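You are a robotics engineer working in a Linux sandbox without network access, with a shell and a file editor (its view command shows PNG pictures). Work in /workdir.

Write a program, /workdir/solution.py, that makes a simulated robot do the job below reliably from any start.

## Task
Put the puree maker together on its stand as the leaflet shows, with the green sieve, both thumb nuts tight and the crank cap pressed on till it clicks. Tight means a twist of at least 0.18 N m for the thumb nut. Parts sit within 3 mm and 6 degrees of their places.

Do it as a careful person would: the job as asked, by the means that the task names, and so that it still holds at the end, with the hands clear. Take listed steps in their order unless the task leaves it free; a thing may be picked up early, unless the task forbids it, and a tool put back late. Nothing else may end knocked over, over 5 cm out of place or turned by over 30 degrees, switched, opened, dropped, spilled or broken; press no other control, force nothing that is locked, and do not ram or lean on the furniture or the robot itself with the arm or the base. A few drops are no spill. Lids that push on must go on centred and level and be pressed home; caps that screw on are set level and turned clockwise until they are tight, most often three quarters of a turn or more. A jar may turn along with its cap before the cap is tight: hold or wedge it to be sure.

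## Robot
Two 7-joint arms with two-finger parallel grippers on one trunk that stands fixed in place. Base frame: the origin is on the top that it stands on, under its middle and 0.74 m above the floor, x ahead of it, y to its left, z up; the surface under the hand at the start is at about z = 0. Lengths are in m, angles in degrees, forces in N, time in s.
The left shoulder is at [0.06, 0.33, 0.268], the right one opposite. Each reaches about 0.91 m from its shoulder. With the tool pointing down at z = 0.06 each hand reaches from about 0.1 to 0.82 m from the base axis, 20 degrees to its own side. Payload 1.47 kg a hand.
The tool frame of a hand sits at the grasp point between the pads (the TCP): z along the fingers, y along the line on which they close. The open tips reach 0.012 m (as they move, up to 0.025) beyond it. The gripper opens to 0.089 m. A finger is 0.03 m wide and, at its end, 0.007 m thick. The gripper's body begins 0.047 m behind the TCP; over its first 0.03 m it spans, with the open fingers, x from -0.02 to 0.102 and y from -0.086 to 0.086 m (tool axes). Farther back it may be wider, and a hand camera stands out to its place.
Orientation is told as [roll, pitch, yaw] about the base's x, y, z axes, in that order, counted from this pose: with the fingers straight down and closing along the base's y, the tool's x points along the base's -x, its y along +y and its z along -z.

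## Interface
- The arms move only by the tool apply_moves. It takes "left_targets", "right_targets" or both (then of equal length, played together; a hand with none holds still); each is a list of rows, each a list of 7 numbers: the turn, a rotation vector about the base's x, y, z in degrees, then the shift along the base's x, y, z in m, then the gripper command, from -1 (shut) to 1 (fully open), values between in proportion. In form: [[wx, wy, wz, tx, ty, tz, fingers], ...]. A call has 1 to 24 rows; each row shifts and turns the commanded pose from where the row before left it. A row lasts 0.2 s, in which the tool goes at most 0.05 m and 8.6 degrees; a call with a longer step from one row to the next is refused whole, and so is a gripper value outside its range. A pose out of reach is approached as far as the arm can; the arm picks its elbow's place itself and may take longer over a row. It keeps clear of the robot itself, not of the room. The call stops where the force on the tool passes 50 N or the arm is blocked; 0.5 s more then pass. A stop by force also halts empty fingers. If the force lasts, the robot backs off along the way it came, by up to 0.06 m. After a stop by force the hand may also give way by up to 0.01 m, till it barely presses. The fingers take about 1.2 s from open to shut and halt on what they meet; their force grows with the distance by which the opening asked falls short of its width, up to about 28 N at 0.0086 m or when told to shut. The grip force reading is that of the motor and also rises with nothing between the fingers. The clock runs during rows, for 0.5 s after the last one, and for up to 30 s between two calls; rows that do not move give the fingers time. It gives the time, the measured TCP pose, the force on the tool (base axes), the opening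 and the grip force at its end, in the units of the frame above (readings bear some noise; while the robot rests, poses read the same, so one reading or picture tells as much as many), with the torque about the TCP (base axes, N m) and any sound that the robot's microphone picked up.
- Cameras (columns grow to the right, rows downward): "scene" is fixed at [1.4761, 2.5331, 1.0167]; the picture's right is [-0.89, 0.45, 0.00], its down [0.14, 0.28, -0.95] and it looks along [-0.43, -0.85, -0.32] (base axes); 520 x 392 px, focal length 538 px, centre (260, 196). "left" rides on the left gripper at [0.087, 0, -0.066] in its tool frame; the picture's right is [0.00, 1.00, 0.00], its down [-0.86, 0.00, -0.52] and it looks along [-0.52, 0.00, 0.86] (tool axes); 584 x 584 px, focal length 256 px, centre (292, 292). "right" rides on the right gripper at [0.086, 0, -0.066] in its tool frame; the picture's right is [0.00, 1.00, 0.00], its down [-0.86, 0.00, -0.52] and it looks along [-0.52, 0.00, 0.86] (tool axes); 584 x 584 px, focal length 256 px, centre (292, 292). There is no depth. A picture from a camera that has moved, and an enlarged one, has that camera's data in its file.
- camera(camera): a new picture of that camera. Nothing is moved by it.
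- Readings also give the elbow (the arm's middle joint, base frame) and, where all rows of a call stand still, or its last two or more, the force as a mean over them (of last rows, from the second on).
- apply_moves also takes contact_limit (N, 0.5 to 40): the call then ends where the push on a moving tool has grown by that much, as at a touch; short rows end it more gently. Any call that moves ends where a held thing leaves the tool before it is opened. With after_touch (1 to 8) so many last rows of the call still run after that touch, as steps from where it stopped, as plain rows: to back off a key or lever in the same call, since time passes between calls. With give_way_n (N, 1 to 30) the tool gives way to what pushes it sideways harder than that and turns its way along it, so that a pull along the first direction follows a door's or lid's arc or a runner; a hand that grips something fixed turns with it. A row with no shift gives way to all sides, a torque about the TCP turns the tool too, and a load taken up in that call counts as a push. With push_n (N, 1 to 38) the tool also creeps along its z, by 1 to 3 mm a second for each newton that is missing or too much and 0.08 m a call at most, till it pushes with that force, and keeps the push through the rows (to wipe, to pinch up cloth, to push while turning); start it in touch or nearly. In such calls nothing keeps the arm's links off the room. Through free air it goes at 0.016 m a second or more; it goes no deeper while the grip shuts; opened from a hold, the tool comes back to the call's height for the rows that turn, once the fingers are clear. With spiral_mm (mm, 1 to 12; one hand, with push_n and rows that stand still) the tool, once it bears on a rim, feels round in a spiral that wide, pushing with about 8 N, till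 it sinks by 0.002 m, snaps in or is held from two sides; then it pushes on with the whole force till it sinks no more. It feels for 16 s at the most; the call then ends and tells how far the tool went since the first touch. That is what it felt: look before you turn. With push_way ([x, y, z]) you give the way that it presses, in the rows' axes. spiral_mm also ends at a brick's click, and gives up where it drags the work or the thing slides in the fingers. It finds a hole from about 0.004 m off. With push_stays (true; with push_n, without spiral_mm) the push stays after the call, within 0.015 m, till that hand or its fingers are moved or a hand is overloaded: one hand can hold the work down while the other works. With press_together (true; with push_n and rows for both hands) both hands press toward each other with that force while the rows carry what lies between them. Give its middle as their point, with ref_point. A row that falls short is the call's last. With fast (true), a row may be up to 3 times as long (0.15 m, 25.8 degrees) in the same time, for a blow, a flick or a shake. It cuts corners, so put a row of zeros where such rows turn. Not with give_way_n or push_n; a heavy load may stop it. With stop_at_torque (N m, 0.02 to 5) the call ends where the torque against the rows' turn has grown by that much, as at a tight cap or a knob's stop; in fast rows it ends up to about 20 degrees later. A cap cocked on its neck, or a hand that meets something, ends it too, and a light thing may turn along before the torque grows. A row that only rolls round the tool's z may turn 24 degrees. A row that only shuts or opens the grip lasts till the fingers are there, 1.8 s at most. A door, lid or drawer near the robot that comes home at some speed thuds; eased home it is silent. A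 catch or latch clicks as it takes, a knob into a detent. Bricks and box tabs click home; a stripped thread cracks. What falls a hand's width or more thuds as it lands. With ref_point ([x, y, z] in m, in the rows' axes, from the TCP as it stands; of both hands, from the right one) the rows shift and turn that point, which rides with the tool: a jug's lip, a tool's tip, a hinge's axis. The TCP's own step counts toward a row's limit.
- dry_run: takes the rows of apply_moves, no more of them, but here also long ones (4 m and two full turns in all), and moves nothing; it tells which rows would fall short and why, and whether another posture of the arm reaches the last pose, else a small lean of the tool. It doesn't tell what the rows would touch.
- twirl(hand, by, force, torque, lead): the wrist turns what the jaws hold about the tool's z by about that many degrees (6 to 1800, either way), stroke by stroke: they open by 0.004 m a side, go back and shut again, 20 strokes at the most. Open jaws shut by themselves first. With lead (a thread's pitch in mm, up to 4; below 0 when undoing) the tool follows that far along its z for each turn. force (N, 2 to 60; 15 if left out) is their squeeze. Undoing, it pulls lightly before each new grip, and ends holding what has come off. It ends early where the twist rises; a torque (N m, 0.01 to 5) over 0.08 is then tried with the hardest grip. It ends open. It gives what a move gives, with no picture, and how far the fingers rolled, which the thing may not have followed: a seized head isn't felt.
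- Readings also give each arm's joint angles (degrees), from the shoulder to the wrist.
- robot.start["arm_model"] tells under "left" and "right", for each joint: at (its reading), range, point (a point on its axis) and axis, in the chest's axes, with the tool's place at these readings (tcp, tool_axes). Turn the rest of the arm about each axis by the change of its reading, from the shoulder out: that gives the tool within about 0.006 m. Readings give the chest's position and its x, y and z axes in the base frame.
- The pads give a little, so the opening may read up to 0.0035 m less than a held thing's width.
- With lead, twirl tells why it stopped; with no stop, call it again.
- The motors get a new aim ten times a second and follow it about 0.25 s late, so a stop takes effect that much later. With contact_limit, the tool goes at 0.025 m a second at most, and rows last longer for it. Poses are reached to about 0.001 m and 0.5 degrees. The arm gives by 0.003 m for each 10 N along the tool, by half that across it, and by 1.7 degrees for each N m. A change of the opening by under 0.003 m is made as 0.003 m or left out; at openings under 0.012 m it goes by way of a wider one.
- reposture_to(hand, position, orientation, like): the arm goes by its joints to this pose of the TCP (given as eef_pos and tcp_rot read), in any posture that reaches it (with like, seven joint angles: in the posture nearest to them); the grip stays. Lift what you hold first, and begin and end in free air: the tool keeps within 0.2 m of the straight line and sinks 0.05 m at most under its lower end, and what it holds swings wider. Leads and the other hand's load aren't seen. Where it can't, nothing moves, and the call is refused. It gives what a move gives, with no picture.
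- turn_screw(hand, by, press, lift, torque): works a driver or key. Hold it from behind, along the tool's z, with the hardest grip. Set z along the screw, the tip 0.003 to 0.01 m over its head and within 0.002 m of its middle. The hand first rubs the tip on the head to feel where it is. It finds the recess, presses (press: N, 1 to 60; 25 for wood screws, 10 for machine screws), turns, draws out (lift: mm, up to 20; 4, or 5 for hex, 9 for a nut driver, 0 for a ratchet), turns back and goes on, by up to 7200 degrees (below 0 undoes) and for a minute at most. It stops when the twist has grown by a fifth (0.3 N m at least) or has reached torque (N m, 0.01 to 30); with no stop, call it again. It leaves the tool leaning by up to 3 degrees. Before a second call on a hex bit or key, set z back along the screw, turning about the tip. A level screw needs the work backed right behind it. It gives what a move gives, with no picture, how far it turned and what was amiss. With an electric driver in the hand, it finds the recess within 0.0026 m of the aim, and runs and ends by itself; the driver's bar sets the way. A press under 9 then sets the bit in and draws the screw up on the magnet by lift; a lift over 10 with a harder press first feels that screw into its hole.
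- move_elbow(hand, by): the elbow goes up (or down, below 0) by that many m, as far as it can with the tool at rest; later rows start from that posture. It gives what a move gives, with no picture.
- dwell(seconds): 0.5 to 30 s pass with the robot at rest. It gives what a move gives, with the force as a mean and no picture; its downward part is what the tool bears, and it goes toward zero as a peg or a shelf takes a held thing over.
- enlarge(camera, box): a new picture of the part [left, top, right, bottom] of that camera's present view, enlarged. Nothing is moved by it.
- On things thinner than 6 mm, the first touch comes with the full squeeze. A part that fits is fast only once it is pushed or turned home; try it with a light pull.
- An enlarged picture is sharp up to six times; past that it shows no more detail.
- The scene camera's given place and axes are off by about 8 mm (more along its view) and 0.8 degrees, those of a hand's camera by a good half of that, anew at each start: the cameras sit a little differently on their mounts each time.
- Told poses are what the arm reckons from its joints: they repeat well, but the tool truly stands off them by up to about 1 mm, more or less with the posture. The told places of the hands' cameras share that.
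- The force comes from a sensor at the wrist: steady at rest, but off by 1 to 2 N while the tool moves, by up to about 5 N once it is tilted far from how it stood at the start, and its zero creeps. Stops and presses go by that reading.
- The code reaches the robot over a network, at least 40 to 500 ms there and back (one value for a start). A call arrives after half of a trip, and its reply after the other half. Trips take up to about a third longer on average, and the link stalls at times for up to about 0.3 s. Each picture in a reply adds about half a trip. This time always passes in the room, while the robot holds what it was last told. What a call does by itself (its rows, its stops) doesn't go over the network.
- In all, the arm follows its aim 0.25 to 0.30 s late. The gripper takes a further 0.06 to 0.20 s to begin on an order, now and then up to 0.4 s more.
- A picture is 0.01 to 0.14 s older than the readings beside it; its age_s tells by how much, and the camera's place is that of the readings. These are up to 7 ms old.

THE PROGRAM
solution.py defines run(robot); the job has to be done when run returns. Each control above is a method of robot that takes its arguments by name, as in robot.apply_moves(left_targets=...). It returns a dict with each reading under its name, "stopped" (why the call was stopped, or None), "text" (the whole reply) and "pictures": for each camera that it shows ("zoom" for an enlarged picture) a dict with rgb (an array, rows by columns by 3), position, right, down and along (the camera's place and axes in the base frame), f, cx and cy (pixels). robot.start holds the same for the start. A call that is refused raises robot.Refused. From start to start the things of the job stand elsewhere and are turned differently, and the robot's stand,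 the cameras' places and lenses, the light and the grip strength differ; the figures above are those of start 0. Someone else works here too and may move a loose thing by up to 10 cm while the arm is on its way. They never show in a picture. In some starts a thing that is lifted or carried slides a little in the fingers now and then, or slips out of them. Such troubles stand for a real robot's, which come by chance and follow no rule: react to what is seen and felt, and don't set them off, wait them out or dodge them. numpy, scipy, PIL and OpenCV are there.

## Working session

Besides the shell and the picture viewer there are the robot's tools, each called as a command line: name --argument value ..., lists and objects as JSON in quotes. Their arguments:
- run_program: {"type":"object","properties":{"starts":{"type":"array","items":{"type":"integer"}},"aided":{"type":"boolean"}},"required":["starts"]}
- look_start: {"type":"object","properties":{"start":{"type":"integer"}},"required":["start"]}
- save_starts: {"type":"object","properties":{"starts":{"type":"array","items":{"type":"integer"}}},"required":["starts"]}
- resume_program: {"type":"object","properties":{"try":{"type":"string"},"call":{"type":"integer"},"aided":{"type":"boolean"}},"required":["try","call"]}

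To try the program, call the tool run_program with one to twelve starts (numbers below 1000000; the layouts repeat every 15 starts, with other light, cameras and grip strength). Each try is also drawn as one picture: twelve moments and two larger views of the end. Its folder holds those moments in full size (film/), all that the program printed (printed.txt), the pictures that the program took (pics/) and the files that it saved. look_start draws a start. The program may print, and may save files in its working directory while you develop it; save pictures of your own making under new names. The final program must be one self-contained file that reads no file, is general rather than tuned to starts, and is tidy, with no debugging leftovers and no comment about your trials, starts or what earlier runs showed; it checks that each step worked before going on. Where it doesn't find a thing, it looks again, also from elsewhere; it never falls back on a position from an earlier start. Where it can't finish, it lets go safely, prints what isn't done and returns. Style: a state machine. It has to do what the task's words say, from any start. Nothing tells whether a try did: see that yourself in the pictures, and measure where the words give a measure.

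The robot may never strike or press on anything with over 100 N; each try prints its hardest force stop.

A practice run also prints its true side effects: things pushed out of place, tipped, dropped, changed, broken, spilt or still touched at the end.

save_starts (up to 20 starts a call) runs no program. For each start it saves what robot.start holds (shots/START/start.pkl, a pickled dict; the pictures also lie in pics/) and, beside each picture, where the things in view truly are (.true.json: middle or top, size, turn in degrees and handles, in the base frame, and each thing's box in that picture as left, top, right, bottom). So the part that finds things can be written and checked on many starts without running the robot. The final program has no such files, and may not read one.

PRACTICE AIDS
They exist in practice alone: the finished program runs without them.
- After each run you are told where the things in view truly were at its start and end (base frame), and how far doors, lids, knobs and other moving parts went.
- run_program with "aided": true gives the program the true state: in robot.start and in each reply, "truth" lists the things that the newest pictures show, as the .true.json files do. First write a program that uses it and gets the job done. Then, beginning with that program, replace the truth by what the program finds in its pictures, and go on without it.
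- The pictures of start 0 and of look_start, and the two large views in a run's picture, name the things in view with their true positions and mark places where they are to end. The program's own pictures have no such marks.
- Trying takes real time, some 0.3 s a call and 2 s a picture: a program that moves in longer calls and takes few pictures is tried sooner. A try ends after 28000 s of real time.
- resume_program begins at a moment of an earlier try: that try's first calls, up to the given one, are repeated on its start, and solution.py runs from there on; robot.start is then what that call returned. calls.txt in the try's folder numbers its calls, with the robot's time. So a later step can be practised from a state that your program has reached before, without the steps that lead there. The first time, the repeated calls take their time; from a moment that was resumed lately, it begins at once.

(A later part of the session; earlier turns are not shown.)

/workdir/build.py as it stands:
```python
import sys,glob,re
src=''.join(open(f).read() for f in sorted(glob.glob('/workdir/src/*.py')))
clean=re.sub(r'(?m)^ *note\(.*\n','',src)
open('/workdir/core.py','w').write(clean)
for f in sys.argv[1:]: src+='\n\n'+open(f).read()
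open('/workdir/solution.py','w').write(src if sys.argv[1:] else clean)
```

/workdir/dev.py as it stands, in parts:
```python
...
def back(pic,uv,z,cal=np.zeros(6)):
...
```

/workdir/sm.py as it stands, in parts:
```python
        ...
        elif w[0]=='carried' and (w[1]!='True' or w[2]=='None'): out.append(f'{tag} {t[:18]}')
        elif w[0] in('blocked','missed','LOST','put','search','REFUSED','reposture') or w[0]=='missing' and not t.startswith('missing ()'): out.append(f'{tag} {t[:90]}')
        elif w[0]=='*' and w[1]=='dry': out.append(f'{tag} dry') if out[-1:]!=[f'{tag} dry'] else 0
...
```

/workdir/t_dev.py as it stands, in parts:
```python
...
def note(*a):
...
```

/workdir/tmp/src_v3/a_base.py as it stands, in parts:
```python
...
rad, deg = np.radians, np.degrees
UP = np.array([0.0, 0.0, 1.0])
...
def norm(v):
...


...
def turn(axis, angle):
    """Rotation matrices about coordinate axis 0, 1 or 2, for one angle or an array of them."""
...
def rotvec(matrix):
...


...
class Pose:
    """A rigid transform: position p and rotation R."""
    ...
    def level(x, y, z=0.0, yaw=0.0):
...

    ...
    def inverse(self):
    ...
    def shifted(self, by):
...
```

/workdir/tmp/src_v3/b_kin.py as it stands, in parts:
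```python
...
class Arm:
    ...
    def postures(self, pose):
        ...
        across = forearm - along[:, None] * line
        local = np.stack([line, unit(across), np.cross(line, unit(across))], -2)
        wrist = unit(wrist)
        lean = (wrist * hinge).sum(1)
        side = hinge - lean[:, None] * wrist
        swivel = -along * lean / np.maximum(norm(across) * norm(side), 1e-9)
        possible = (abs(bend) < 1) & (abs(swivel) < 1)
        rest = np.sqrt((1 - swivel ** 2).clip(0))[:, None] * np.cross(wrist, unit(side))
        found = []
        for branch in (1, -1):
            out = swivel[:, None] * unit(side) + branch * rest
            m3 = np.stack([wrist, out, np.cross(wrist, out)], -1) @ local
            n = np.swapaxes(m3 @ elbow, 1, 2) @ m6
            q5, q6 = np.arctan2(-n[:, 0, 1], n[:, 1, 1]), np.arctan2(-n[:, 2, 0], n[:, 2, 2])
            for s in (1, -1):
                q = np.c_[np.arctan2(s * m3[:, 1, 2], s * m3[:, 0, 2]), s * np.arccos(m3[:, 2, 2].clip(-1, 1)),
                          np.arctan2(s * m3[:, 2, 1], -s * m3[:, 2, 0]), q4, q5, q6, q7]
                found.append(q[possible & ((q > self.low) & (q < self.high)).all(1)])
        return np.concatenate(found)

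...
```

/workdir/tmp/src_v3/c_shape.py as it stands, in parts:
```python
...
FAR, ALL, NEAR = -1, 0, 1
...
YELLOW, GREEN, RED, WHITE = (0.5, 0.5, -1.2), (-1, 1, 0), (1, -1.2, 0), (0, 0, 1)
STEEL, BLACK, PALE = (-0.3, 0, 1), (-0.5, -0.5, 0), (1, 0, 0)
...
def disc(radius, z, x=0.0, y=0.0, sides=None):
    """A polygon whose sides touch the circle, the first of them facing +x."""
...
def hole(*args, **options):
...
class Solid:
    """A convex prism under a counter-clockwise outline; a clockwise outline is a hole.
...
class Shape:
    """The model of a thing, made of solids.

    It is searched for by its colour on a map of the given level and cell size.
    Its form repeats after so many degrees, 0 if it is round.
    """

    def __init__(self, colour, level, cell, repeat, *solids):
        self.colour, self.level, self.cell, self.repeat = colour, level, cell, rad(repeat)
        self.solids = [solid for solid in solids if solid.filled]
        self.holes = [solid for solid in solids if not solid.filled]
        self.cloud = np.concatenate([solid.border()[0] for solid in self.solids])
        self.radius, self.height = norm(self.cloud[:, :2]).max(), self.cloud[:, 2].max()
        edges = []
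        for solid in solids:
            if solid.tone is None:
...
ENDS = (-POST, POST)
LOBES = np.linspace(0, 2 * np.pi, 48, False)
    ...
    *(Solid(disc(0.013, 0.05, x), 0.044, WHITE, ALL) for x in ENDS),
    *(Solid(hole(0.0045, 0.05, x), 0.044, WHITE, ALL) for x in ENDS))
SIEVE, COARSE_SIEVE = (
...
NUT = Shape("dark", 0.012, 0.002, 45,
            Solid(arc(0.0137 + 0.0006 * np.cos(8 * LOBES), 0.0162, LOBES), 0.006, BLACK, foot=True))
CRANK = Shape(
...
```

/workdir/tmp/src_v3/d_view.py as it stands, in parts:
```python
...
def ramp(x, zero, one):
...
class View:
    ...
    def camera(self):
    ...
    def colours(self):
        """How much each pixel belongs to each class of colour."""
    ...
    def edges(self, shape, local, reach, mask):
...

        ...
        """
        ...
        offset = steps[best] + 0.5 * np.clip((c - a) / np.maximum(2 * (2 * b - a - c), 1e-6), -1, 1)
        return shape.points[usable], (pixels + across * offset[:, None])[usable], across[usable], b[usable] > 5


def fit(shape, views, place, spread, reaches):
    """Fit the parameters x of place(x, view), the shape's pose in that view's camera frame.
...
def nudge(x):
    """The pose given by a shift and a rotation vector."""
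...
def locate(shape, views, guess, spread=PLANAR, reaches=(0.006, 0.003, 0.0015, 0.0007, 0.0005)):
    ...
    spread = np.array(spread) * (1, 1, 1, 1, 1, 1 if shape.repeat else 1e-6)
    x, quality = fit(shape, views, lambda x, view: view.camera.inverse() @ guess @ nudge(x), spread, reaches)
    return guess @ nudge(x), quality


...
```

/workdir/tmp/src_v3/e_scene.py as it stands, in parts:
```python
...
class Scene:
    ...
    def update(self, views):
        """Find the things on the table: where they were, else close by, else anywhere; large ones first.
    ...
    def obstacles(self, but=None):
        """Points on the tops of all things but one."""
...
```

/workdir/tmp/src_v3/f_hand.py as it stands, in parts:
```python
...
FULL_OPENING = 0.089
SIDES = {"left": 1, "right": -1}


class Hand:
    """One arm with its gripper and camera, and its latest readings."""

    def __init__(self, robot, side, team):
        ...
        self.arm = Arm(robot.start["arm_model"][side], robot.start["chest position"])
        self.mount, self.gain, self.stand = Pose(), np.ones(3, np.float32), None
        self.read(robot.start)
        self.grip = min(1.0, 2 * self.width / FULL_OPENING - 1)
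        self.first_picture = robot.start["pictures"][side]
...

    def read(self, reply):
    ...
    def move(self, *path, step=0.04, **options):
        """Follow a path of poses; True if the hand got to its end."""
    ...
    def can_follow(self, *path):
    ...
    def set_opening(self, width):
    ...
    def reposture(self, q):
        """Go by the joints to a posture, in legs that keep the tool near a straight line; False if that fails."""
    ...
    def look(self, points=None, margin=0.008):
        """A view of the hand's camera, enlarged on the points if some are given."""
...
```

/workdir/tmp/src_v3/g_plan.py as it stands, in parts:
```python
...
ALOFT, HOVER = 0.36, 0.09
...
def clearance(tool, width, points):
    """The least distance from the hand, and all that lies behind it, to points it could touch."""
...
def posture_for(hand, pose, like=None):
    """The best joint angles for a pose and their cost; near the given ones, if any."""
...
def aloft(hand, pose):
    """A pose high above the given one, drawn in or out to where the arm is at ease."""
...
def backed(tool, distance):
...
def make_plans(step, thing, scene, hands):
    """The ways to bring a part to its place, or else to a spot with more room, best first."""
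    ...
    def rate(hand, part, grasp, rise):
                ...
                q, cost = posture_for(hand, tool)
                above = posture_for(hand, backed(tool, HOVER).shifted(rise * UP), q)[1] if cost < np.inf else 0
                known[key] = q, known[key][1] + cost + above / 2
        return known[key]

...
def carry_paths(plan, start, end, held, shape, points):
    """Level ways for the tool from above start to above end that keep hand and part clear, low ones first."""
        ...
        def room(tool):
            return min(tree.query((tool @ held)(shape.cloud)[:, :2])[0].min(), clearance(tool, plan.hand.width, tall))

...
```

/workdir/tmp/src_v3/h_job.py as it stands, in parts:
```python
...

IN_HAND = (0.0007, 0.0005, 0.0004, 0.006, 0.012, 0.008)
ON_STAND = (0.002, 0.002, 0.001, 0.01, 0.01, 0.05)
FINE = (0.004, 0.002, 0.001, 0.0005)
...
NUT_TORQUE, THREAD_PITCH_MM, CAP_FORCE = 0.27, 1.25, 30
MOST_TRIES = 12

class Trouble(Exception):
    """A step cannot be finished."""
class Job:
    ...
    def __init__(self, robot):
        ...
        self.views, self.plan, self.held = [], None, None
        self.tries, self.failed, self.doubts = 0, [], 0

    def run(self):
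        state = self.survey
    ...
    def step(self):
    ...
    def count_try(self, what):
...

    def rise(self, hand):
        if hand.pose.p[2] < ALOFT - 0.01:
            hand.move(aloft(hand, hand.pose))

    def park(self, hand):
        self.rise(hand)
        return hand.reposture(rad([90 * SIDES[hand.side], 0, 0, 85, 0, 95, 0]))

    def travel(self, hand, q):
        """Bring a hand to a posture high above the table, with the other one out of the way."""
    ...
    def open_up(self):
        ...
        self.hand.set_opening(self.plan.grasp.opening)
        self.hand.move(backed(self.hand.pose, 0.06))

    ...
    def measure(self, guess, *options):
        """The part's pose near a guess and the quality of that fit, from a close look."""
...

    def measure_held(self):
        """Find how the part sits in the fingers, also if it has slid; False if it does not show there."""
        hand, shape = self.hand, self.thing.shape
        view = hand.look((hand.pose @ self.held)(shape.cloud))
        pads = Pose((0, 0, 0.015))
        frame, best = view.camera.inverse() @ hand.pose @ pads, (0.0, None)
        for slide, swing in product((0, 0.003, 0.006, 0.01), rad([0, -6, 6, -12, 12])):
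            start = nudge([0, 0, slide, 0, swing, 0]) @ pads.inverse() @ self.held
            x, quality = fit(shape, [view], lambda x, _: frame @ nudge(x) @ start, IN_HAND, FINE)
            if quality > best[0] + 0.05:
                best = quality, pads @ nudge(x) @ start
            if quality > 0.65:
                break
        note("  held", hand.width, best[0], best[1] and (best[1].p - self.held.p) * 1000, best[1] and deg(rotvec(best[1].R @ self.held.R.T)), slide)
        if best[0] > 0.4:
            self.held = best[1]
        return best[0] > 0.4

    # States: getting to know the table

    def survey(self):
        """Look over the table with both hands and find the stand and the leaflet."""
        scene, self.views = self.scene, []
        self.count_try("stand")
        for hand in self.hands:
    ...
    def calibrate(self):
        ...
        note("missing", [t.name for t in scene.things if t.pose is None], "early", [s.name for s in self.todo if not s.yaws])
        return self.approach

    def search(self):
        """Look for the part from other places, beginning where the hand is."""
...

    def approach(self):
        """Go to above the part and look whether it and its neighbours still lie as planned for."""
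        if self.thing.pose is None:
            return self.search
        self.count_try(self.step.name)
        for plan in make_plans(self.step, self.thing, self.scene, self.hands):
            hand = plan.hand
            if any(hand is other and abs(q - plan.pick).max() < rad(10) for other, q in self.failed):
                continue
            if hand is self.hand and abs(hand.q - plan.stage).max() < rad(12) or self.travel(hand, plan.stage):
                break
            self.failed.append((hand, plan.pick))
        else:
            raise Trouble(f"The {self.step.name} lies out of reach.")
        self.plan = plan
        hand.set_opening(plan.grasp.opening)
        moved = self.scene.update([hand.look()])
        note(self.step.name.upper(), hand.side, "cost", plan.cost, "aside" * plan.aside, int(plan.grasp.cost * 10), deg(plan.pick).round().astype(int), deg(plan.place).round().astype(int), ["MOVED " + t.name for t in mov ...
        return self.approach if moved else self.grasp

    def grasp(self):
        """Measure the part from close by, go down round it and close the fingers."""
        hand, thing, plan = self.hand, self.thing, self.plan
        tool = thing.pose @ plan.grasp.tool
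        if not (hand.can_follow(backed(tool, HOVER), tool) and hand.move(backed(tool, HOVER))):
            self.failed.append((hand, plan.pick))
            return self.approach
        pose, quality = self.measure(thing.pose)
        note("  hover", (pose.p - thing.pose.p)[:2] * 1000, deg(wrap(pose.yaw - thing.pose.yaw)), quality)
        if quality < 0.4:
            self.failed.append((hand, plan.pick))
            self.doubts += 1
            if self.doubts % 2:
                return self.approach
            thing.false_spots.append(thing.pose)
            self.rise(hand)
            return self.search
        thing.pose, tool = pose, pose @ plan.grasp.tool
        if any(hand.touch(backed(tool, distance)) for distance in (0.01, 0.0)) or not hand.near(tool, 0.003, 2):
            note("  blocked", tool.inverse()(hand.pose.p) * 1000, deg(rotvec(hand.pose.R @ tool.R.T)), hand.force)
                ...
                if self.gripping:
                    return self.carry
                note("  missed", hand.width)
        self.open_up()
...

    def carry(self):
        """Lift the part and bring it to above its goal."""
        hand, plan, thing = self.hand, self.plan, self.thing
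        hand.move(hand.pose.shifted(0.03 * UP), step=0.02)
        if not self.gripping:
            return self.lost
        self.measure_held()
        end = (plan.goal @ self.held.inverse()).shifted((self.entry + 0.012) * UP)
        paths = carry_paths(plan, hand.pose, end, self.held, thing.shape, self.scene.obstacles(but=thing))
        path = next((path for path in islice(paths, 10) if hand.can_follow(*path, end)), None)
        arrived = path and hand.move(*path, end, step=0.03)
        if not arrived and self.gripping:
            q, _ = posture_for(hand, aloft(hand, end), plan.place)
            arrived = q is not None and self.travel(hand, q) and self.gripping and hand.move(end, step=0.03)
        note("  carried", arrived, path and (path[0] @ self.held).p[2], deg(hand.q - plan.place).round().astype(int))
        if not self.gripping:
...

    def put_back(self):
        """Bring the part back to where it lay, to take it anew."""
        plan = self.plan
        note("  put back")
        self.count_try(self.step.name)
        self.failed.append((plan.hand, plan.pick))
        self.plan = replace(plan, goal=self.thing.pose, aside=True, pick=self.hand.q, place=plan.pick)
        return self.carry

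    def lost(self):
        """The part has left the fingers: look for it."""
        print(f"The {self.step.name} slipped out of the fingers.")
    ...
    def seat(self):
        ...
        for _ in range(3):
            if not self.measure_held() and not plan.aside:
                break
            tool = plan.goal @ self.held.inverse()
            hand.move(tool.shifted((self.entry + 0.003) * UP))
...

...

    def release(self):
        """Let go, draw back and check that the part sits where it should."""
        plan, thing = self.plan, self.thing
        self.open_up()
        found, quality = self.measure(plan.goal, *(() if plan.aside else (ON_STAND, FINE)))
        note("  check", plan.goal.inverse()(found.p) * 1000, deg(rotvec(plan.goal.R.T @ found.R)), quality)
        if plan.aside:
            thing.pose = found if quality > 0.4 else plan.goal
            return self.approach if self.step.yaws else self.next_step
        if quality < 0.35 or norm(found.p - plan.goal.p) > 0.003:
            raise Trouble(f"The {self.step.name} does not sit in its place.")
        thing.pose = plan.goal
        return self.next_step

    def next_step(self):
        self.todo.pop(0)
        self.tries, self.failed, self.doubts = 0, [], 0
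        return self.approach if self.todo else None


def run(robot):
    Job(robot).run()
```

```bash
cd /workdir; python3 - <<'E'
import re
def sub(f,a,b,n=1):
    s=open(f).read(); assert s.count(a)>=1,(f,a); open(f,'w').write(s.replace(a,b) if n==0 else s.replace(a,b,n))
# seeing
sub('src/d_view.py','''        return shape.points[usable], (pixels + across * offset[:, None])[usable], across[usable], b[usable] > 5
''','''        strong = b > np.minimum(5, 1.5 + 0.05 * colours.mean((1, 2)))
        return shape.points[usable], (pixels + across * offset[:, None])[usable], across[usable], strong[usable]
''')
sub('src/d_view.py','''    x, quality = fit(shape, views, lambda x, view: view.camera.inverse() @ guess @ nudge(x), spread, reaches)
    return guess @ nudge(x), quality
''','''    found = []
    for start in (guess @ spin for spin in shape.spins):
        x, quality = fit(shape, views, lambda x, view: view.camera.inverse() @ start @ nudge(x), spread, reaches)
        found.append((start @ nudge(x), quality))
    return max(found, key=lambda item: item[1])
''')
sub('src/c_shape.py','''    Its form repeats after so many degrees, 0 if it is round.
    """

    def __init__(self, colour, level, cell, repeat, *solids):
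        self.colour, self.level, self.cell, self.repeat = colour, level, cell, rad(repeat)
''','''    Its form repeats after so many degrees, 0 if it is round.  Fits start from each of its spins (degrees).
    """

    def __init__(self, colour, level, cell, repeat, *solids, spins=(0,)):
        self.colour, self.level, self.cell, self.repeat = colour, level, cell, rad(repeat)
        self.spins = [Pose.level(0, 0, 0, spin) for spin in rad(spins)]
''')
sub('src/c_shape.py','''    *(Solid(hole(0.0045, 0.05, x), 0.044, WHITE, ALL) for x in ENDS))''','''    *(Solid(hole(0.0045, 0.05, x), 0.044, WHITE, ALL) for x in ENDS), spins=(0, -3, 3))''')
sub('src/c_shape.py','''0.0162, LOBES), 0.006, BLACK, foot=True))''','''0.0162, LOBES), 0.006, BLACK, foot=True), spins=(0, -15, 15))''')
# hand
sub('src/f_hand.py','''SIDES = {"left": 1, "right": -1}
''','''SIDES = {"left": 1, "right": -1}
# Parked, each hand is out at its side and the shoulder's housing points to the back.
PARKED = {"left": rad([-85, 0, 175, 85, 0, 95, 0]), "right": rad([-90, 0, 0, 85, 0, 95, 0])}
''')
sub('src/f_hand.py','''        self.mount, self.gain, self.stand = Pose(), np.ones(3, np.float32), None
''','''        self.mount, self.gain, self.stand = Pose(), np.ones(3, np.float32), None
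        self.shunned = []
''')
sub('src/f_hand.py','''    """One arm with its gripper and camera, and its latest readings."""''','''    """One arm with its gripper and camera, its latest readings, and the postures that did not work out."""''')
# plan
sub('src/g_plan.py','''                above = posture_for(hand, backed(tool, HOVER).shifted(rise * UP), q)[1] if cost < np.inf else 0
                known[key] = q, known[key][1] + cost + above / 2
''','''                if q is not None:
                    cost += posture_for(hand, backed(tool, HOVER).shifted(rise * UP), q)[1] / 2
                    cost += sum(5 * ramp(deg(abs(q - other).max()), 40, 10) for other in hand.shunned)
                known[key] = q, known[key][1] + cost
''')
sub('src/g_plan.py','clearance(tool, plan.hand.width, tall))','clearance(tool, plan.grasp.width, tall))')
s=open('src/h_job.py').read()
def rep(a,b):
    global s
    assert s.count(a)==1,a; s=s.replace(a,b)
def body(name,new):
    global s
    m=re.search(r'(?ms)^    def %s\(self.*?(?=^\n(    def|    @|    #|\ndef ))'%name,s); s=s[:m.start()]+new.lstrip('\n')+s[m.end():]
rep('IN_HAND = (0.0007, 0.0005, 0.0004, 0.006, 0.012, 0.008)','IN_HAND = (0.0007, 0.0005, 0.0004, 0.006, 0.012, 0.008, 0.03)\nSLID = (0.0008, 0.0005, 0.002, 0.008, 0.05, 0.01, 0.03)')
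rep('self.tries, self.failed, self.doubts = 0, [], 0\n\n    def run','self.tries = self.doubts = 0\n\n    def run')
body('rise','''
    def rise(self, hand):
        """Bring a hand high above the table, sideways too if the other arm is in the way."""
        if hand.pose.p[2] < ALOFT - 0.01:
            shifts = np.concatenate([[0 * UP], *(disc(radius, 0.0, sides=8) for radius in (0.05, 0.1))])
            goals = [aloft(hand, hand.pose).shifted(shift) for shift in shifts]
            hand.move(next(filter(hand.can_follow, goals), goals[0]))
''')
rep('hand.reposture(rad([90 * SIDES[hand.side], 0, 0, 85, 0, 95, 0]))','hand.reposture(PARKED[hand.side])')
body('measure_held','''
    def measure_held(self):
        """Find how the part sits in the fingers; it counts as slid only where that fits clearly better."""
        hand, shape = self.hand, self.thing.shape
        view = hand.look((hand.pose @ self.held)(shape.cloud))
        pads = Pose((0, 0, 0.015))
        frame = view.camera.inverse() @ hand.pose

        def attempt(spread, slide, swing, spin):
            def held(x):
                change = nudge(x[:6] + (0, 0, slide, 0, swing, 0))
                return pads @ change @ pads.inverse() @ self.held @ spin @ Pose.level(0, 0, 0, x[6])

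            x, quality = fit(shape, [view], lambda x, _: frame @ held(x), spread, FINE)
            return quality - 4 * abs(slide + x[2]) - 0.2 * abs(swing + x[4]), held(x)

        found = [(0.35, self.held)] + [attempt(IN_HAND, 0, 0, spin) for spin in shape.spins]
        if max(score for score, _ in found) < 0.7:
            starts = product((0, 0.004, 0.008, 0.012), rad([0, -7, 7, -14, 14]), shape.spins)
            found += [(score - 0.12, held) for score, held in (attempt(SLID, *start) for start in starts)]
        score, held = max(found, key=lambda item: item[0])
        note("  held", hand.width, score, (held.p - self.held.p) * 1000, deg(rotvec(held.R @ self.held.R.T)), len(found))
        self.held = held
''')
body('approach','''
    def approach(self):
        """Go to above the part and look whether it and its neighbours still lie as planned for."""
        self.count_try(self.step.name)
        plan = self.thing.pose and next(make_plans(self.step, self.thing, self.scene, self.hands), None)
        if plan is None:
            return self.search
        self.plan, hand = plan, plan.hand
        if not (hand is self.hand and abs(hand.q - plan.stage).max() < rad(12) or self.travel(hand, plan.stage)):
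            return self.shun(plan.pick)
        hand.set_opening(plan.grasp.opening)
        moved = self.scene.update([hand.look()])
        note(self.step.name.upper(), hand.side, "cost", plan.cost, "aside" * plan.aside, int(plan.grasp.cost * 10), deg(plan.pick).round().astype(int), deg(plan.place).round().astype(int), ["MOVED " + t.name for t in moved])
        return self.approach if moved else self.rehearse

    def shun(self, posture):
        """Try again, if possible in another way."""
        note("  shun", "pick" if posture is self.plan.pick else "place")
        self.plan.hand.shunned.append(posture)
        return self.approach

    def route(self, start, held, lead=()):
        """A way for the held part to above its goal that the arm can follow, and leave again; else None."""
        hand, plan = self.hand, self.plan
        down = plan.goal @ held.inverse()
        end, out = down.shifted((self.entry + 0.012) * UP), backed(down, BACK_OFF)
        paths = carry_paths(plan, start, end, held, self.thing.shape, self.scene.obstacles(but=self.thing))
        return next((path + [end] for path in islice(paths, 10)
                     if hand.can_follow(*lead, *path, end, down, out, aloft(hand, out))), None)

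    def rehearse(self):
        """Make sure that the arm can go the whole way before it takes the part."""
        plan = self.plan
        tool = self.thing.pose @ plan.grasp.tool
        lead = backed(tool, HOVER), tool, tool.shifted(LIFT * UP)
        if not self.hand.can_follow(*lead, tool.shifted(0.1 * UP)):
            return self.shun(plan.pick)
        return self.grasp if self.route(lead[-1], plan.grasp.tool.inverse(), lead) else self.shun(plan.place)
''')
rep('''        if not (hand.can_follow(backed(tool, HOVER), tool) and hand.move(backed(tool, HOVER))):
            self.failed.append((hand, plan.pick))
            return self.approach
''','''        if not hand.move(backed(tool, HOVER)):
            return self.shun(plan.pick)
''')
rep('''            self.failed.append((hand, plan.pick))
            self.doubts += 1
            if self.doubts % 2:
                return self.approach
''','''            self.doubts += 1
            if self.doubts % 2:
                return self.shun(plan.pick)
''')
rep('''            self.failed.append((hand, plan.pick))
        else:''','''            hand.shunned.append(plan.pick)
        else:''')
body('carry','''
    def carry(self):
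        """Lift the part and bring it to above its goal."""
        hand, plan = self.hand, self.plan
        hand.move(hand.pose.shifted(LIFT * UP), step=0.02)
        if not self.gripping:
            return self.lost
        self.measure_held()
        path = self.route(hand.pose, self.held)
        arrived = path and hand.move(*path, step=0.03)
        note("  carried", arrived, path and (path[0] @ self.held).p[2], deg(hand.q - plan.place).round().astype(int))
        if not self.gripping:
            return self.lost
        return self.seat if arrived else self.put_back
''')
rep('''        self.failed.append((plan.hand, plan.pick))
''','''        if plan.goal is not self.thing.pose:
            plan.hand.shunned.append(plan.place)
''')
rep('''            if not self.measure_held() and not plan.aside:
                break
''','''            self.measure_held()
''')
body('release','''
    def release(self):
        """Let go, draw back and check that the part sits where it should, from a second side if need be."""
        hand, plan, thing = self.hand, self.plan, self.thing
        self.open_up()
        if plan.aside:
            found, quality = self.measure(plan.goal)
            thing.pose = found if quality > 0.4 else plan.goal
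            return self.approach if self.step.yaws else self.next_step
        for spin in rad([0, 70, -70]):
            pose = Pose(hand.pose.p, turn(2, spin) @ (plan.goal @ plan.grasp.tool).R)
            if spin and not (hand.can_follow(pose) and hand.move(pose)):
                continue
            found, quality = self.measure(plan.goal, ON_STAND, FINE)
            note("  check", plan.goal.inverse()(found.p) * 1000, deg(rotvec(plan.goal.R.T @ found.R)), quality)
            if quality > 0.3 and norm(found.p - plan.goal.p) < 0.004:
                thing.pose = plan.goal
                return self.next_step
        print(f"The {self.step.name} does not sit in its place.")
        self.rise(hand)
        return self.search
''')
body('next_step','''
    def next_step(self):
        self.todo.pop(0)
        self.tries = self.doubts = 0
        for hand in self.hands:
            hand.shunned.clear()
        return self.approach if self.todo else None
''')
rep('backed(self.hand.pose, 0.06)','backed(self.hand.pose, BACK_OFF)')
rep('MOST_TRIES = 12','LIFT, BACK_OFF = 0.03, 0.06\nMOST_TRIES = 14')
open('src/h_job.py','w').write(s)
sub('sm.py',"('blocked','missed',","('blocked','shun','missed',")
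E
python3 build.py t_dev.py && python3 -c "
from off import *
print(deg(ARMS['left'].low),deg(ARMS['left'].high)); print([ARMS[k].tool(PARKED[k]).p for k in ARMS])"; sed -n '/def release/,$p' src/h_job.py | tail -22
```

```text
[-175. -116. -175.   -3. -175.  -95. -175.] [175. 118. 175. 181. 175. 178. 175.]
[array([0.0599, 0.7931, 0.4213]), array([ 0.0599, -0.7928,  0.4214])]
            pose = Pose(hand.pose.p, turn(2, spin) @ (plan.goal @ plan.grasp.tool).R)
            if spin and not (hand.can_follow(pose) and hand.move(pose)):
                continue
            found, quality = self.measure(plan.goal, ON_STAND, FINE)
            note("  check", plan.goal.inverse()(found.p) * 1000, deg(rotvec(plan.goal.R.T @ found.R)), quality)
            if quality > 0.3 and norm(found.p - plan.goal.p) < 0.004:
                thing.pose = plan.goal
                return self.next_step
        print(f"The {self.step.name} does not sit in its place.")
        self.rise(hand)
        return self.search

    def next_step(self):
        self.todo.pop(0)
        self.tries = self.doubts = 0
        for hand in self.hands:
            hand.shunned.clear()
        return self.approach if self.todo else None


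def run(robot):
    Job(robot).run()
```

```bash
cd /workdir; cat > ed.py <<'E'
import re
def sub(f,a,b):
    f='src/'+f+'.py'; s=open(f).read(); assert s.count(a)==1,(f,s.count(a),a); open(f,'w').write(s.replace(a,b))
def body(name,new,f='h_job'):
    f='src/'+f+'.py'; s=open(f).read()
    m=re.search(r'(?ms)^    def %s\(self.*?(?=^\n(    def|    @|    #|\n(def|class|#|@) ?)|\Z)'%name,s); open(f,'w').write(s[:m.start()]+new.lstrip('\n')+s[m.end():])
def func(f,name,new):
    f='src/'+f+'.py'; s=open(f).read()
    m=re.search(r'(?ms)^def %s\(.*?(?=^\n\n\S|\Z)'%name,s); open(f,'w').write(s[:m.start()]+new.lstrip('\n')+s[m.end():])
E
python3 - <<'E'
from ed import *
sub('f_hand','[-85, 0, 175, 85','[-70, 0, 160, 85')
body('carry','''
    def lift(self):
        """Lift the part and see that it has come along."""
        self.hand.move(self.hand.pose.shifted(LIFT * UP), step=0.02)
        return self.carry if self.gripping else self.lost

    def carry(self):
        """Bring the part to above its goal."""
        hand, plan = self.hand, self.plan
        self.measure_held()
        path = self.route(hand.pose, self.held)
        arrived = path and hand.move(*path, step=0.03)
        note("  carried", arrived, path and (path[0] @ self.held).p[2], deg(hand.q - plan.place).round().astype(int))
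        if not self.gripping:
            return self.lost
        return self.seat if arrived else self.put_back
''')
body('put_back','''
    def put_back(self):
        """Bring the part back to where it lay, to take it anew."""
        plan = self.plan
        note("  put back")
        if plan.goal is self.thing.pose:
            raise Trouble(f"The {self.step.name} cannot be brought back.")
        plan.hand.shunned.append(plan.place)
        self.plan = replace(plan, goal=self.thing.pose, aside=True, pick=self.hand.q, place=plan.pick)
        return self.carry
''')
sub('h_job','''                    return self.carry
                note("  missed"''','''                    return self.lift
                note("  missed"''')
E
python3 build.py t_dev.py && python3 -c "import core"
```

```text
(no output)
```

run_program --starts '[20,21,22,24,25,26,27,28,29,33]' --aided true

```text
start 20: the program ran to its end; ended at 829 s after 337 calls; force stops 0; side effects: none; picture: runs/012_start20/film.png
truly, at the start (base frame, m): puree bowl middle [0.439, 0.361, 0.026], turned -140.0 degrees; puree hopper middle [0.543, 0.266, 0.025], turned -133.0 degrees; fine sieve middle [0.511, 0.506, 0.009], turned -92.0 degrees; puree paddle middle [0.244, 0.034, 0.044], turned -21.0 degrees; bridge bar middle [0.171, -0.088, 0.008], turned 142.0 degrees; puree crank middle [0.097, 0.141, 0.02], turned 90.0 degrees; thumb nut middle [0.314, 0.321, 0.009], turned 1.0 degrees; thumb nut middle [0.428, 0.185, 0.009], turned 124.0 degrees; crank cap middle [0.331, 0.095, 0.01], turned -166.0 degrees; leaflet middle [0.556, 0.007, 0.133], turned -135.0 degrees; coarse sieve middle [0.661, 0.421, 0.009], turned -135.0 degrees
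truly, at the end (base frame, m): puree bowl middle [0.308, 0.195, 0.038], turned 144.0 degrees; puree hopper middle [0.308, 0.195, 0.093], turned 45.0 degrees; fine sieve middle [0.307, 0.195, 0.08], turned -138.0 degrees; puree paddle middle [0.308, 0.192, 0.118], turned -14.0 degrees; bridge bar middle [0.307, 0.194, 0.126], turned -135.0 degrees; puree crank middle [0.097, 0.141, 0.02], turned 90.0 degrees; thumb nut middle [0.247, 0.134, 0.134], turned -110.0 degrees; thumb nut middle [0.368, 0.255, 0.134], turned 142.0 degrees; crank cap middle [0.331, 0.095, 0.01], turned -166.0 degrees
The crank was not found.
Not done: crank, crank cap.

start 21: the program ran to its end; ended at 815 s after 323 calls; force stops 0; side effects: none; picture: runs/012_start21/film.png
truly, at the start (base frame, m): puree bowl middle [0.395, -0.084, 0.026], turned -130.0 degrees; puree hopper middle [0.238, 0.05, 0.025], turned 146.0 degrees; puree paddle middle [0.49, -0.166, 0.044], turned -110.0 degrees; bridge bar middle [0.354, -0.421, 0.008], turned 13.0 degrees; puree crank middle [0.627, -0.266, 0.02], turned -166.0 degrees; thumb nut middle [0.195, -0.234, 0.009], turned -29.0 degrees; thumb nut middle [0.483, -0.327, 0.009], turned 166.0 degrees; crank cap middle [0.52, -0.466, 0.01], turned -74.0 degrees; leaflet middle [0.535, 0.082, 0.133], turned -39.0 degrees
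truly, at the end (base frame, m): puree bowl middle [0.3, -0.187, 0.038], turned -162.0 degrees; puree hopper middle [0.301, -0.188, 0.093], turned 135.0 degrees; fine sieve middle [0.301, -0.187, 0.08], turned -50.0 degrees; puree paddle middle [0.299, -0.185, 0.118], turned -164.0 degrees; bridge bar middle [0.301, -0.187, 0.126], turned 135.0 degrees; puree crank middle [0.294, -0.213, 0.156], turned -104.0 degrees; thumb nut middle [0.24, -0.127, 0.134], turned 158.0 degrees; thumb nut middle [0.361, -0.247, 0.134], turned 160.0 degrees; crank cap middle [0.301, -0.187, 0.16], turned -29.0 degrees
The first thumb nut slipped out of the fingers.
The puree maker is assembled.

start 22: the program ran to its end; ended at 1135 s after 559 calls; force stops 0; side effects: none; picture: runs/012_start22/film.png
truly, at the start (base frame, m): puree bowl middle [0.018, -0.194, 0.026], turned -23.0 degrees; puree hopper middle [0.24, -0.024, 0.025], turned 57.0 degrees; fine sieve middle [0.105, 0.05, 0.009], turned 44.0 degrees; puree paddle middle [0.225, -0.414, 0.044], turned -24.0 degrees; bridge bar middle [0.59, -0.508, 0.008], turned -60.0 degrees; puree crank middle [0.302, -0.472, 0.02], turned -129.0 degrees; thumb nut middle [0.243, -0.267, 0.009], turned 132.0 degrees; thumb nut middle [0.373, -0.348, 0.009], turned -179.0 degrees; crank cap middle [0.426, -0.229, 0.01], turned 89.0 degrees; leaflet middle [0.609, -0.03, 0.133], turned -42.0 degrees
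truly, at the end (base frame, m): puree bowl middle [0.301, -0.186, 0.038], turned -97.0 degrees; puree hopper middle [0.301, -0.187, 0.093], turned 135.0 degrees; fine sieve middle [0.301, -0.188, 0.08], turned 60.0 degrees; puree paddle middle [0.3, -0.19, 0.118], turned -45.0 degrees; bridge bar middle [0.301, -0.188, 0.126], turned -45.0 degrees; puree crank middle [0.294, -0.214, 0.156], turned -105.0 degrees; thumb nut middle [0.24, -0.127, 0.134], turned 78.0 degrees; thumb nut middle [0.361, -0.248, 0.134], turned 174.0 degrees
Too many tries at the crank cap.
Not done: crank cap.

start 24: the program ran to its end; ended at 946 s after 457 calls; force stops 0; side effects: none; picture: runs/012_start24/film.png
truly, at the start (base frame, m): puree bowl middle [0.271, 0.357, 0.026], turned -111.0 degrees; puree hopper middle [0.52, 0.219, 0.025], turned -134.0 degrees; fine sieve middle [0.43, 0.538, 0.009], turned 97.0 degrees; puree paddle middle [0.206, -0.066, 0.044], turned -91.0 degrees; bridge bar middle [0.342, -0.072, 0.008], turned 58.0 degrees; puree crank middle [0.177, 0.228, 0.02], turned 57.0 degrees; thumb nut middle [0.15, 0.129, 0.009], turned -106.0 degrees; thumb nut middle [0.371, 0.105, 0.009], turned 117.0 degrees; leaflet middle [0.595, -0.032, 0.133], turned -134.0 degrees
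truly, at the end (base frame, m): puree bowl middle [0.309, 0.195, 0.038], turned -154.0 degrees; puree hopper middle [0.308, 0.194, 0.093], turned 45.0 degrees; fine sieve middle [0.308, 0.195, 0.08], turned 36.0 degrees; puree paddle middle [0.309, 0.193, 0.118], turned -17.0 degrees; bridge bar middle [0.308, 0.195, 0.126], turned 45.0 degrees; puree crank middle [0.283, 0.203, 0.156], turned 163.0 degrees; thumb nut middle [0.247, 0.134, 0.134], turned -144.0 degrees; thumb nut middle [0.368, 0.255, 0.134], turned 115.0 degrees; crank cap middle [0.308, 0.195, 0.16], turned 81.0 degrees
The puree maker is assembled.

start 25: the program ran to its end; ended at 986 s after 402 calls; force stops 0; side effects: none; picture: runs/012_start25/film.png
truly, at the start (base frame, m): puree bowl middle [0.281, 0.401, 0.026], turned 26.0 degrees; puree hopper middle [0.517, 0.293, 0.025], turned -24.0 degrees; fine sieve middle [0.603, 0.534, 0.009], turned 86.0 degrees; puree paddle middle [0.177, 0.114, 0.045], turned -31.0 degrees; bridge bar middle [0.167, -0.182, 0.008], turned -13.0 degrees; puree crank middle [0.384, 0.035, 0.02], turned 77.0 degrees; thumb nut middle [0.347, 0.101, 0.009], turned 102.0 degrees; crank cap middle [0.232, -0.035, 0.01], turned 179.0 degrees; leaflet middle [0.607, -0.016, 0.133], turned -130.0 degrees
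truly, at the end (base frame, m): puree bowl middle [0.309, 0.194, 0.038], turned -20.0 degrees; puree hopper middle [0.308, 0.195, 0.093], turned 45.0 degrees; fine sieve middle [0.307, 0.196, 0.08], turned 43.0 degrees; puree paddle middle [0.308, 0.194, 0.118], turned -13.0 degrees; bridge bar middle [0.307, 0.195, 0.126], turned 45.0 degrees; puree crank middle [0.384, 0.035, 0.02], turned 77.0 degrees; thumb nut middle [0.368, 0.255, 0.134], turned 97.0 degrees; thumb nut middle [0.247, 0.134, 0.134], turned 35.0 degrees
The crank was not found.
Not done: crank, crank cap.

start 26: the program ran to its end; ended at 1068 s after 403 calls; force stops 0; side effects: none; picture: runs/012_start26/film.png
truly, at the start (base frame, m): puree bowl middle [0.434, 0.118, 0.026], turned -146.0 degrees; puree hopper middle [0.545, 0.264, 0.025], turned -131.0 degrees; fine sieve middle [0.345, 0.397, 0.009], turned 51.0 degrees; puree paddle middle [0.331, 0.02, 0.044], turned 34.0 degrees; bridge bar middle [0.024, 0.139, 0.008], turned -22.0 degrees; puree crank middle [0.138, 0.062, 0.02], turned -151.0 degrees; thumb nut middle [0.199, -0.157, 0.009], turned 94.0 degrees; thumb nut middle [0.189, 0.287, 0.009], turned -158.0 degrees; crank cap middle [0.115, -0.083, 0.01], turned -94.0 degrees; leaflet middle [0.609, 0.007, 0.133], turned -127.0 degrees; coarse sieve middle [0.661, 0.421, 0.009], turned -135.0 degrees
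truly, at the end (base frame, m): puree bowl middle [0.306, 0.196, 0.038], turned -129.0 degrees; puree hopper middle [0.307, 0.195, 0.093], turned 45.0 degrees; fine sieve middle [0.307, 0.195, 0.08], turned 8.0 degrees; puree paddle middle [0.309, 0.197, 0.118], turned 106.0 degrees; bridge bar middle [0.307, 0.195, 0.126], turned -135.0 degrees; puree crank middle [0.281, 0.202, 0.156], turned 166.0 degrees; thumb nut middle [0.368, 0.255, 0.134], turned 144.0 degrees; thumb nut middle [0.247, 0.134, 0.134], turned -82.0 degrees; crank cap middle [0.307, 0.195, 0.16], turned -94.0 degrees
The hopper slipped out of the fingers.
The puree maker is assembled.

start 27: the program ran to its end; ended at 310 s after 168 calls; force stops 0; side effects: none; picture: runs/012_start27/film.png
truly, at the start (base frame, m): puree bowl middle [0.171, -0.224, 0.026], turned -139.0 degrees; puree hopper middle [0.277, -0.023, 0.025], turned 75.0 degrees; fine sieve middle [0.091, -0.11, 0.009], turned -56.0 degrees; puree paddle middle [0.488, -0.23, 0.044], turned 4.0 degrees; bridge bar middle [0.382, -0.445, 0.008], turned 128.0 degrees; puree crank middle [0.597, -0.309, 0.02], turned 166.0 degrees; thumb nut middle [0.415, -0.159, 0.009], turned -42.0 degrees; thumb nut middle [0.311, -0.312, 0.009], turned 122.0 degrees; crank cap middle [0.697, -0.269, 0.01], turned 32.0 degrees; leaflet middle [0.569, 0.013, 0.133], turned -44.0 degrees
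truly, at the end (base frame, m): puree bowl middle [0.302, -0.188, 0.038], turned -112.0 degrees; puree hopper middle [0.296, -0.192, 0.097], turned 135.0 degrees; fine sieve middle [0.294, -0.195, 0.084], turned -12.0 degrees; puree paddle middle [0.459, -0.269, 0.044], turned 17.0 degrees; bridge bar middle [0.382, -0.445, 0.008], turned 128.0 degrees; puree crank middle [0.597, -0.309, 0.02], turned 166.0 degrees; thumb nut middle [0.403, -0.167, 0.009], turned -26.0 degrees; thumb nut middle [0.311, -0.312, 0.009], turned 122.0 degrees; crank cap middle [0.697, -0.269, 0.01], turned 32.0 degrees
The green sieve does not sit in its place.
The green sieve was not found.
Not done: green sieve, paddle, bridge bar, first thumb nut, second thumb nut, crank, crank cap.

start 28: the program ran to its end; ended at 750 s after 285 calls; force stops 0; side effects: none; picture: runs/012_start28/film.png
truly, at the start (base frame, m): puree bowl middle [0.093, 0.167, 0.026], turned 174.0 degrees; puree hopper middle [0.353, 0.301, 0.025], turned -87.0 degrees; fine sieve middle [0.213, 0.404, 0.009], turned 91.0 degrees; puree paddle middle [0.312, -0.139, 0.044], turned 149.0 degrees; bridge bar middle [0.179, -0.118, 0.008], turned 80.0 degrees; puree crank middle [0.396, 0.124, 0.02], turned -33.0 degrees; thumb nut middle [0.077, -0.087, 0.009], turned -70.0 degrees; thumb nut middle [0.46, -0.139, 0.009], turned -78.0 degrees; crank cap middle [0.394, -0.303, 0.01], turned 91.0 degrees; leaflet middle [0.572, 0.185, 0.133], turned -89.0 degrees; coarse sieve middle [0.32, 0.515, 0.009], turned -90.0 degrees
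truly, at the end (base frame, m): puree bowl middle [0.232, 0.104, 0.038], turned 159.0 degrees; puree hopper middle [0.23, 0.105, 0.093], turned -90.0 degrees; fine sieve middle [0.23, 0.105, 0.08], turned 75.0 degrees; puree paddle middle [0.23, 0.108, 0.118], turned 149.0 degrees; bridge bar middle [0.23, 0.105, 0.126], turned 90.0 degrees; puree crank middle [0.207, 0.092, 0.156], turned -150.0 degrees; thumb nut middle [0.23, 0.19, 0.134], turned -110.0 degrees; thumb nut middle [0.23, 0.02, 0.134], turned -92.0 degrees; crank cap middle [0.23, 0.106, 0.16], turned 147.0 degrees
The puree maker is assembled.

start 29: the program ran to its end; ended at 495 s after 346 calls; force stops 0; side effects: none; picture: runs/012_start29/film.png
truly, at the start (base frame, m): puree bowl middle [0.375, 0.413, 0.026], turned -156.0 degrees; puree hopper middle [0.551, 0.262, 0.025], turned -132.0 degrees; fine sieve middle [0.46, 0.523, 0.009], turned -10.0 degrees; puree paddle middle [0.181, -0.155, 0.044], turned -133.0 degrees; bridge bar middle [0.117, -0.024, 0.008], turned 43.0 degrees; puree crank middle [0.325, 0.041, 0.02], turned -63.0 degrees; thumb nut middle [0.264, 0.306, 0.009], turned 9.0 degrees; thumb nut middle [0.397, 0.134, 0.009], turned 10.0 degrees; crank cap middle [0.157, 0.164, 0.01], turned -20.0 degrees; leaflet middle [0.555, -0.033, 0.133], turned -129.0 degrees
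truly, at the end (base frame, m): puree bowl middle [0.309, 0.194, 0.038], turned 159.0 degrees; puree hopper middle [0.308, 0.194, 0.093], turned 45.0 degrees; puree paddle middle [0.306, 0.195, 0.118], turned -134.0 degrees; bridge bar middle [0.308, 0.194, 0.126], turned 45.0 degrees; puree crank middle [0.325, 0.041, 0.02], turned -63.0 degrees; thumb nut middle [0.414, -0.045, 0.009], turned 154.0 degrees; thumb nut middle [0.389, 0.129, 0.009], turned 33.0 degrees
The first thumb nut slipped out of the fingers.
The first thumb nut slipped out of the fingers.
Too many tries at the first thumb nut.
Not done: first thumb nut, second thumb nut, crank, crank cap.

start 33: the program ran to its end; ended at 774 s after 311 calls; force stops 0; side effects: none; picture: runs/012_start33/film.png
truly, at the start (base frame, m): puree bowl middle [0.196, 0.412, 0.026], turned -168.0 degrees; puree hopper middle [0.374, 0.412, 0.025], turned -89.0 degrees; fine sieve middle [0.08, 0.591, 0.009], turned -35.0 degrees; puree paddle middle [0.401, 0.241, 0.044], turned -13.0 degrees; bridge bar middle [0.052, 0.168, 0.008], turned 38.0 degrees; puree crank middle [0.277, -0.106, 0.02], turned 47.0 degrees; thumb nut middle [0.364, 0.164, 0.009], turned -13.0 degrees; thumb nut middle [0.274, 0.066, 0.009], turned 15.0 degrees; leaflet middle [0.589, 0.151, 0.133], turned -94.0 degrees; coarse sieve middle [0.32, 0.615, 0.009], turned -90.0 degrees
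truly, at the end (base frame, m): puree bowl middle [0.231, 0.204, 0.038], turned 148.0 degrees; puree hopper middle [0.23, 0.206, 0.093], turned -90.0 degrees; fine sieve middle [0.23, 0.206, 0.08], turned -109.0 degrees; puree paddle middle [0.232, 0.204, 0.118], turned 30.0 degrees; bridge bar middle [0.23, 0.205, 0.126], turned -90.0 degrees; puree crank middle [0.207, 0.192, 0.156], turned -150.0 degrees; thumb nut middle [0.23, 0.29, 0.134], turned -144.0 degrees; thumb nut middle [0.23, 0.12, 0.134], turned -22.0 degrees; crank cap middle [0.23, 0.205, 0.16], turned -83.0 degrees
The puree maker is assembled.
```

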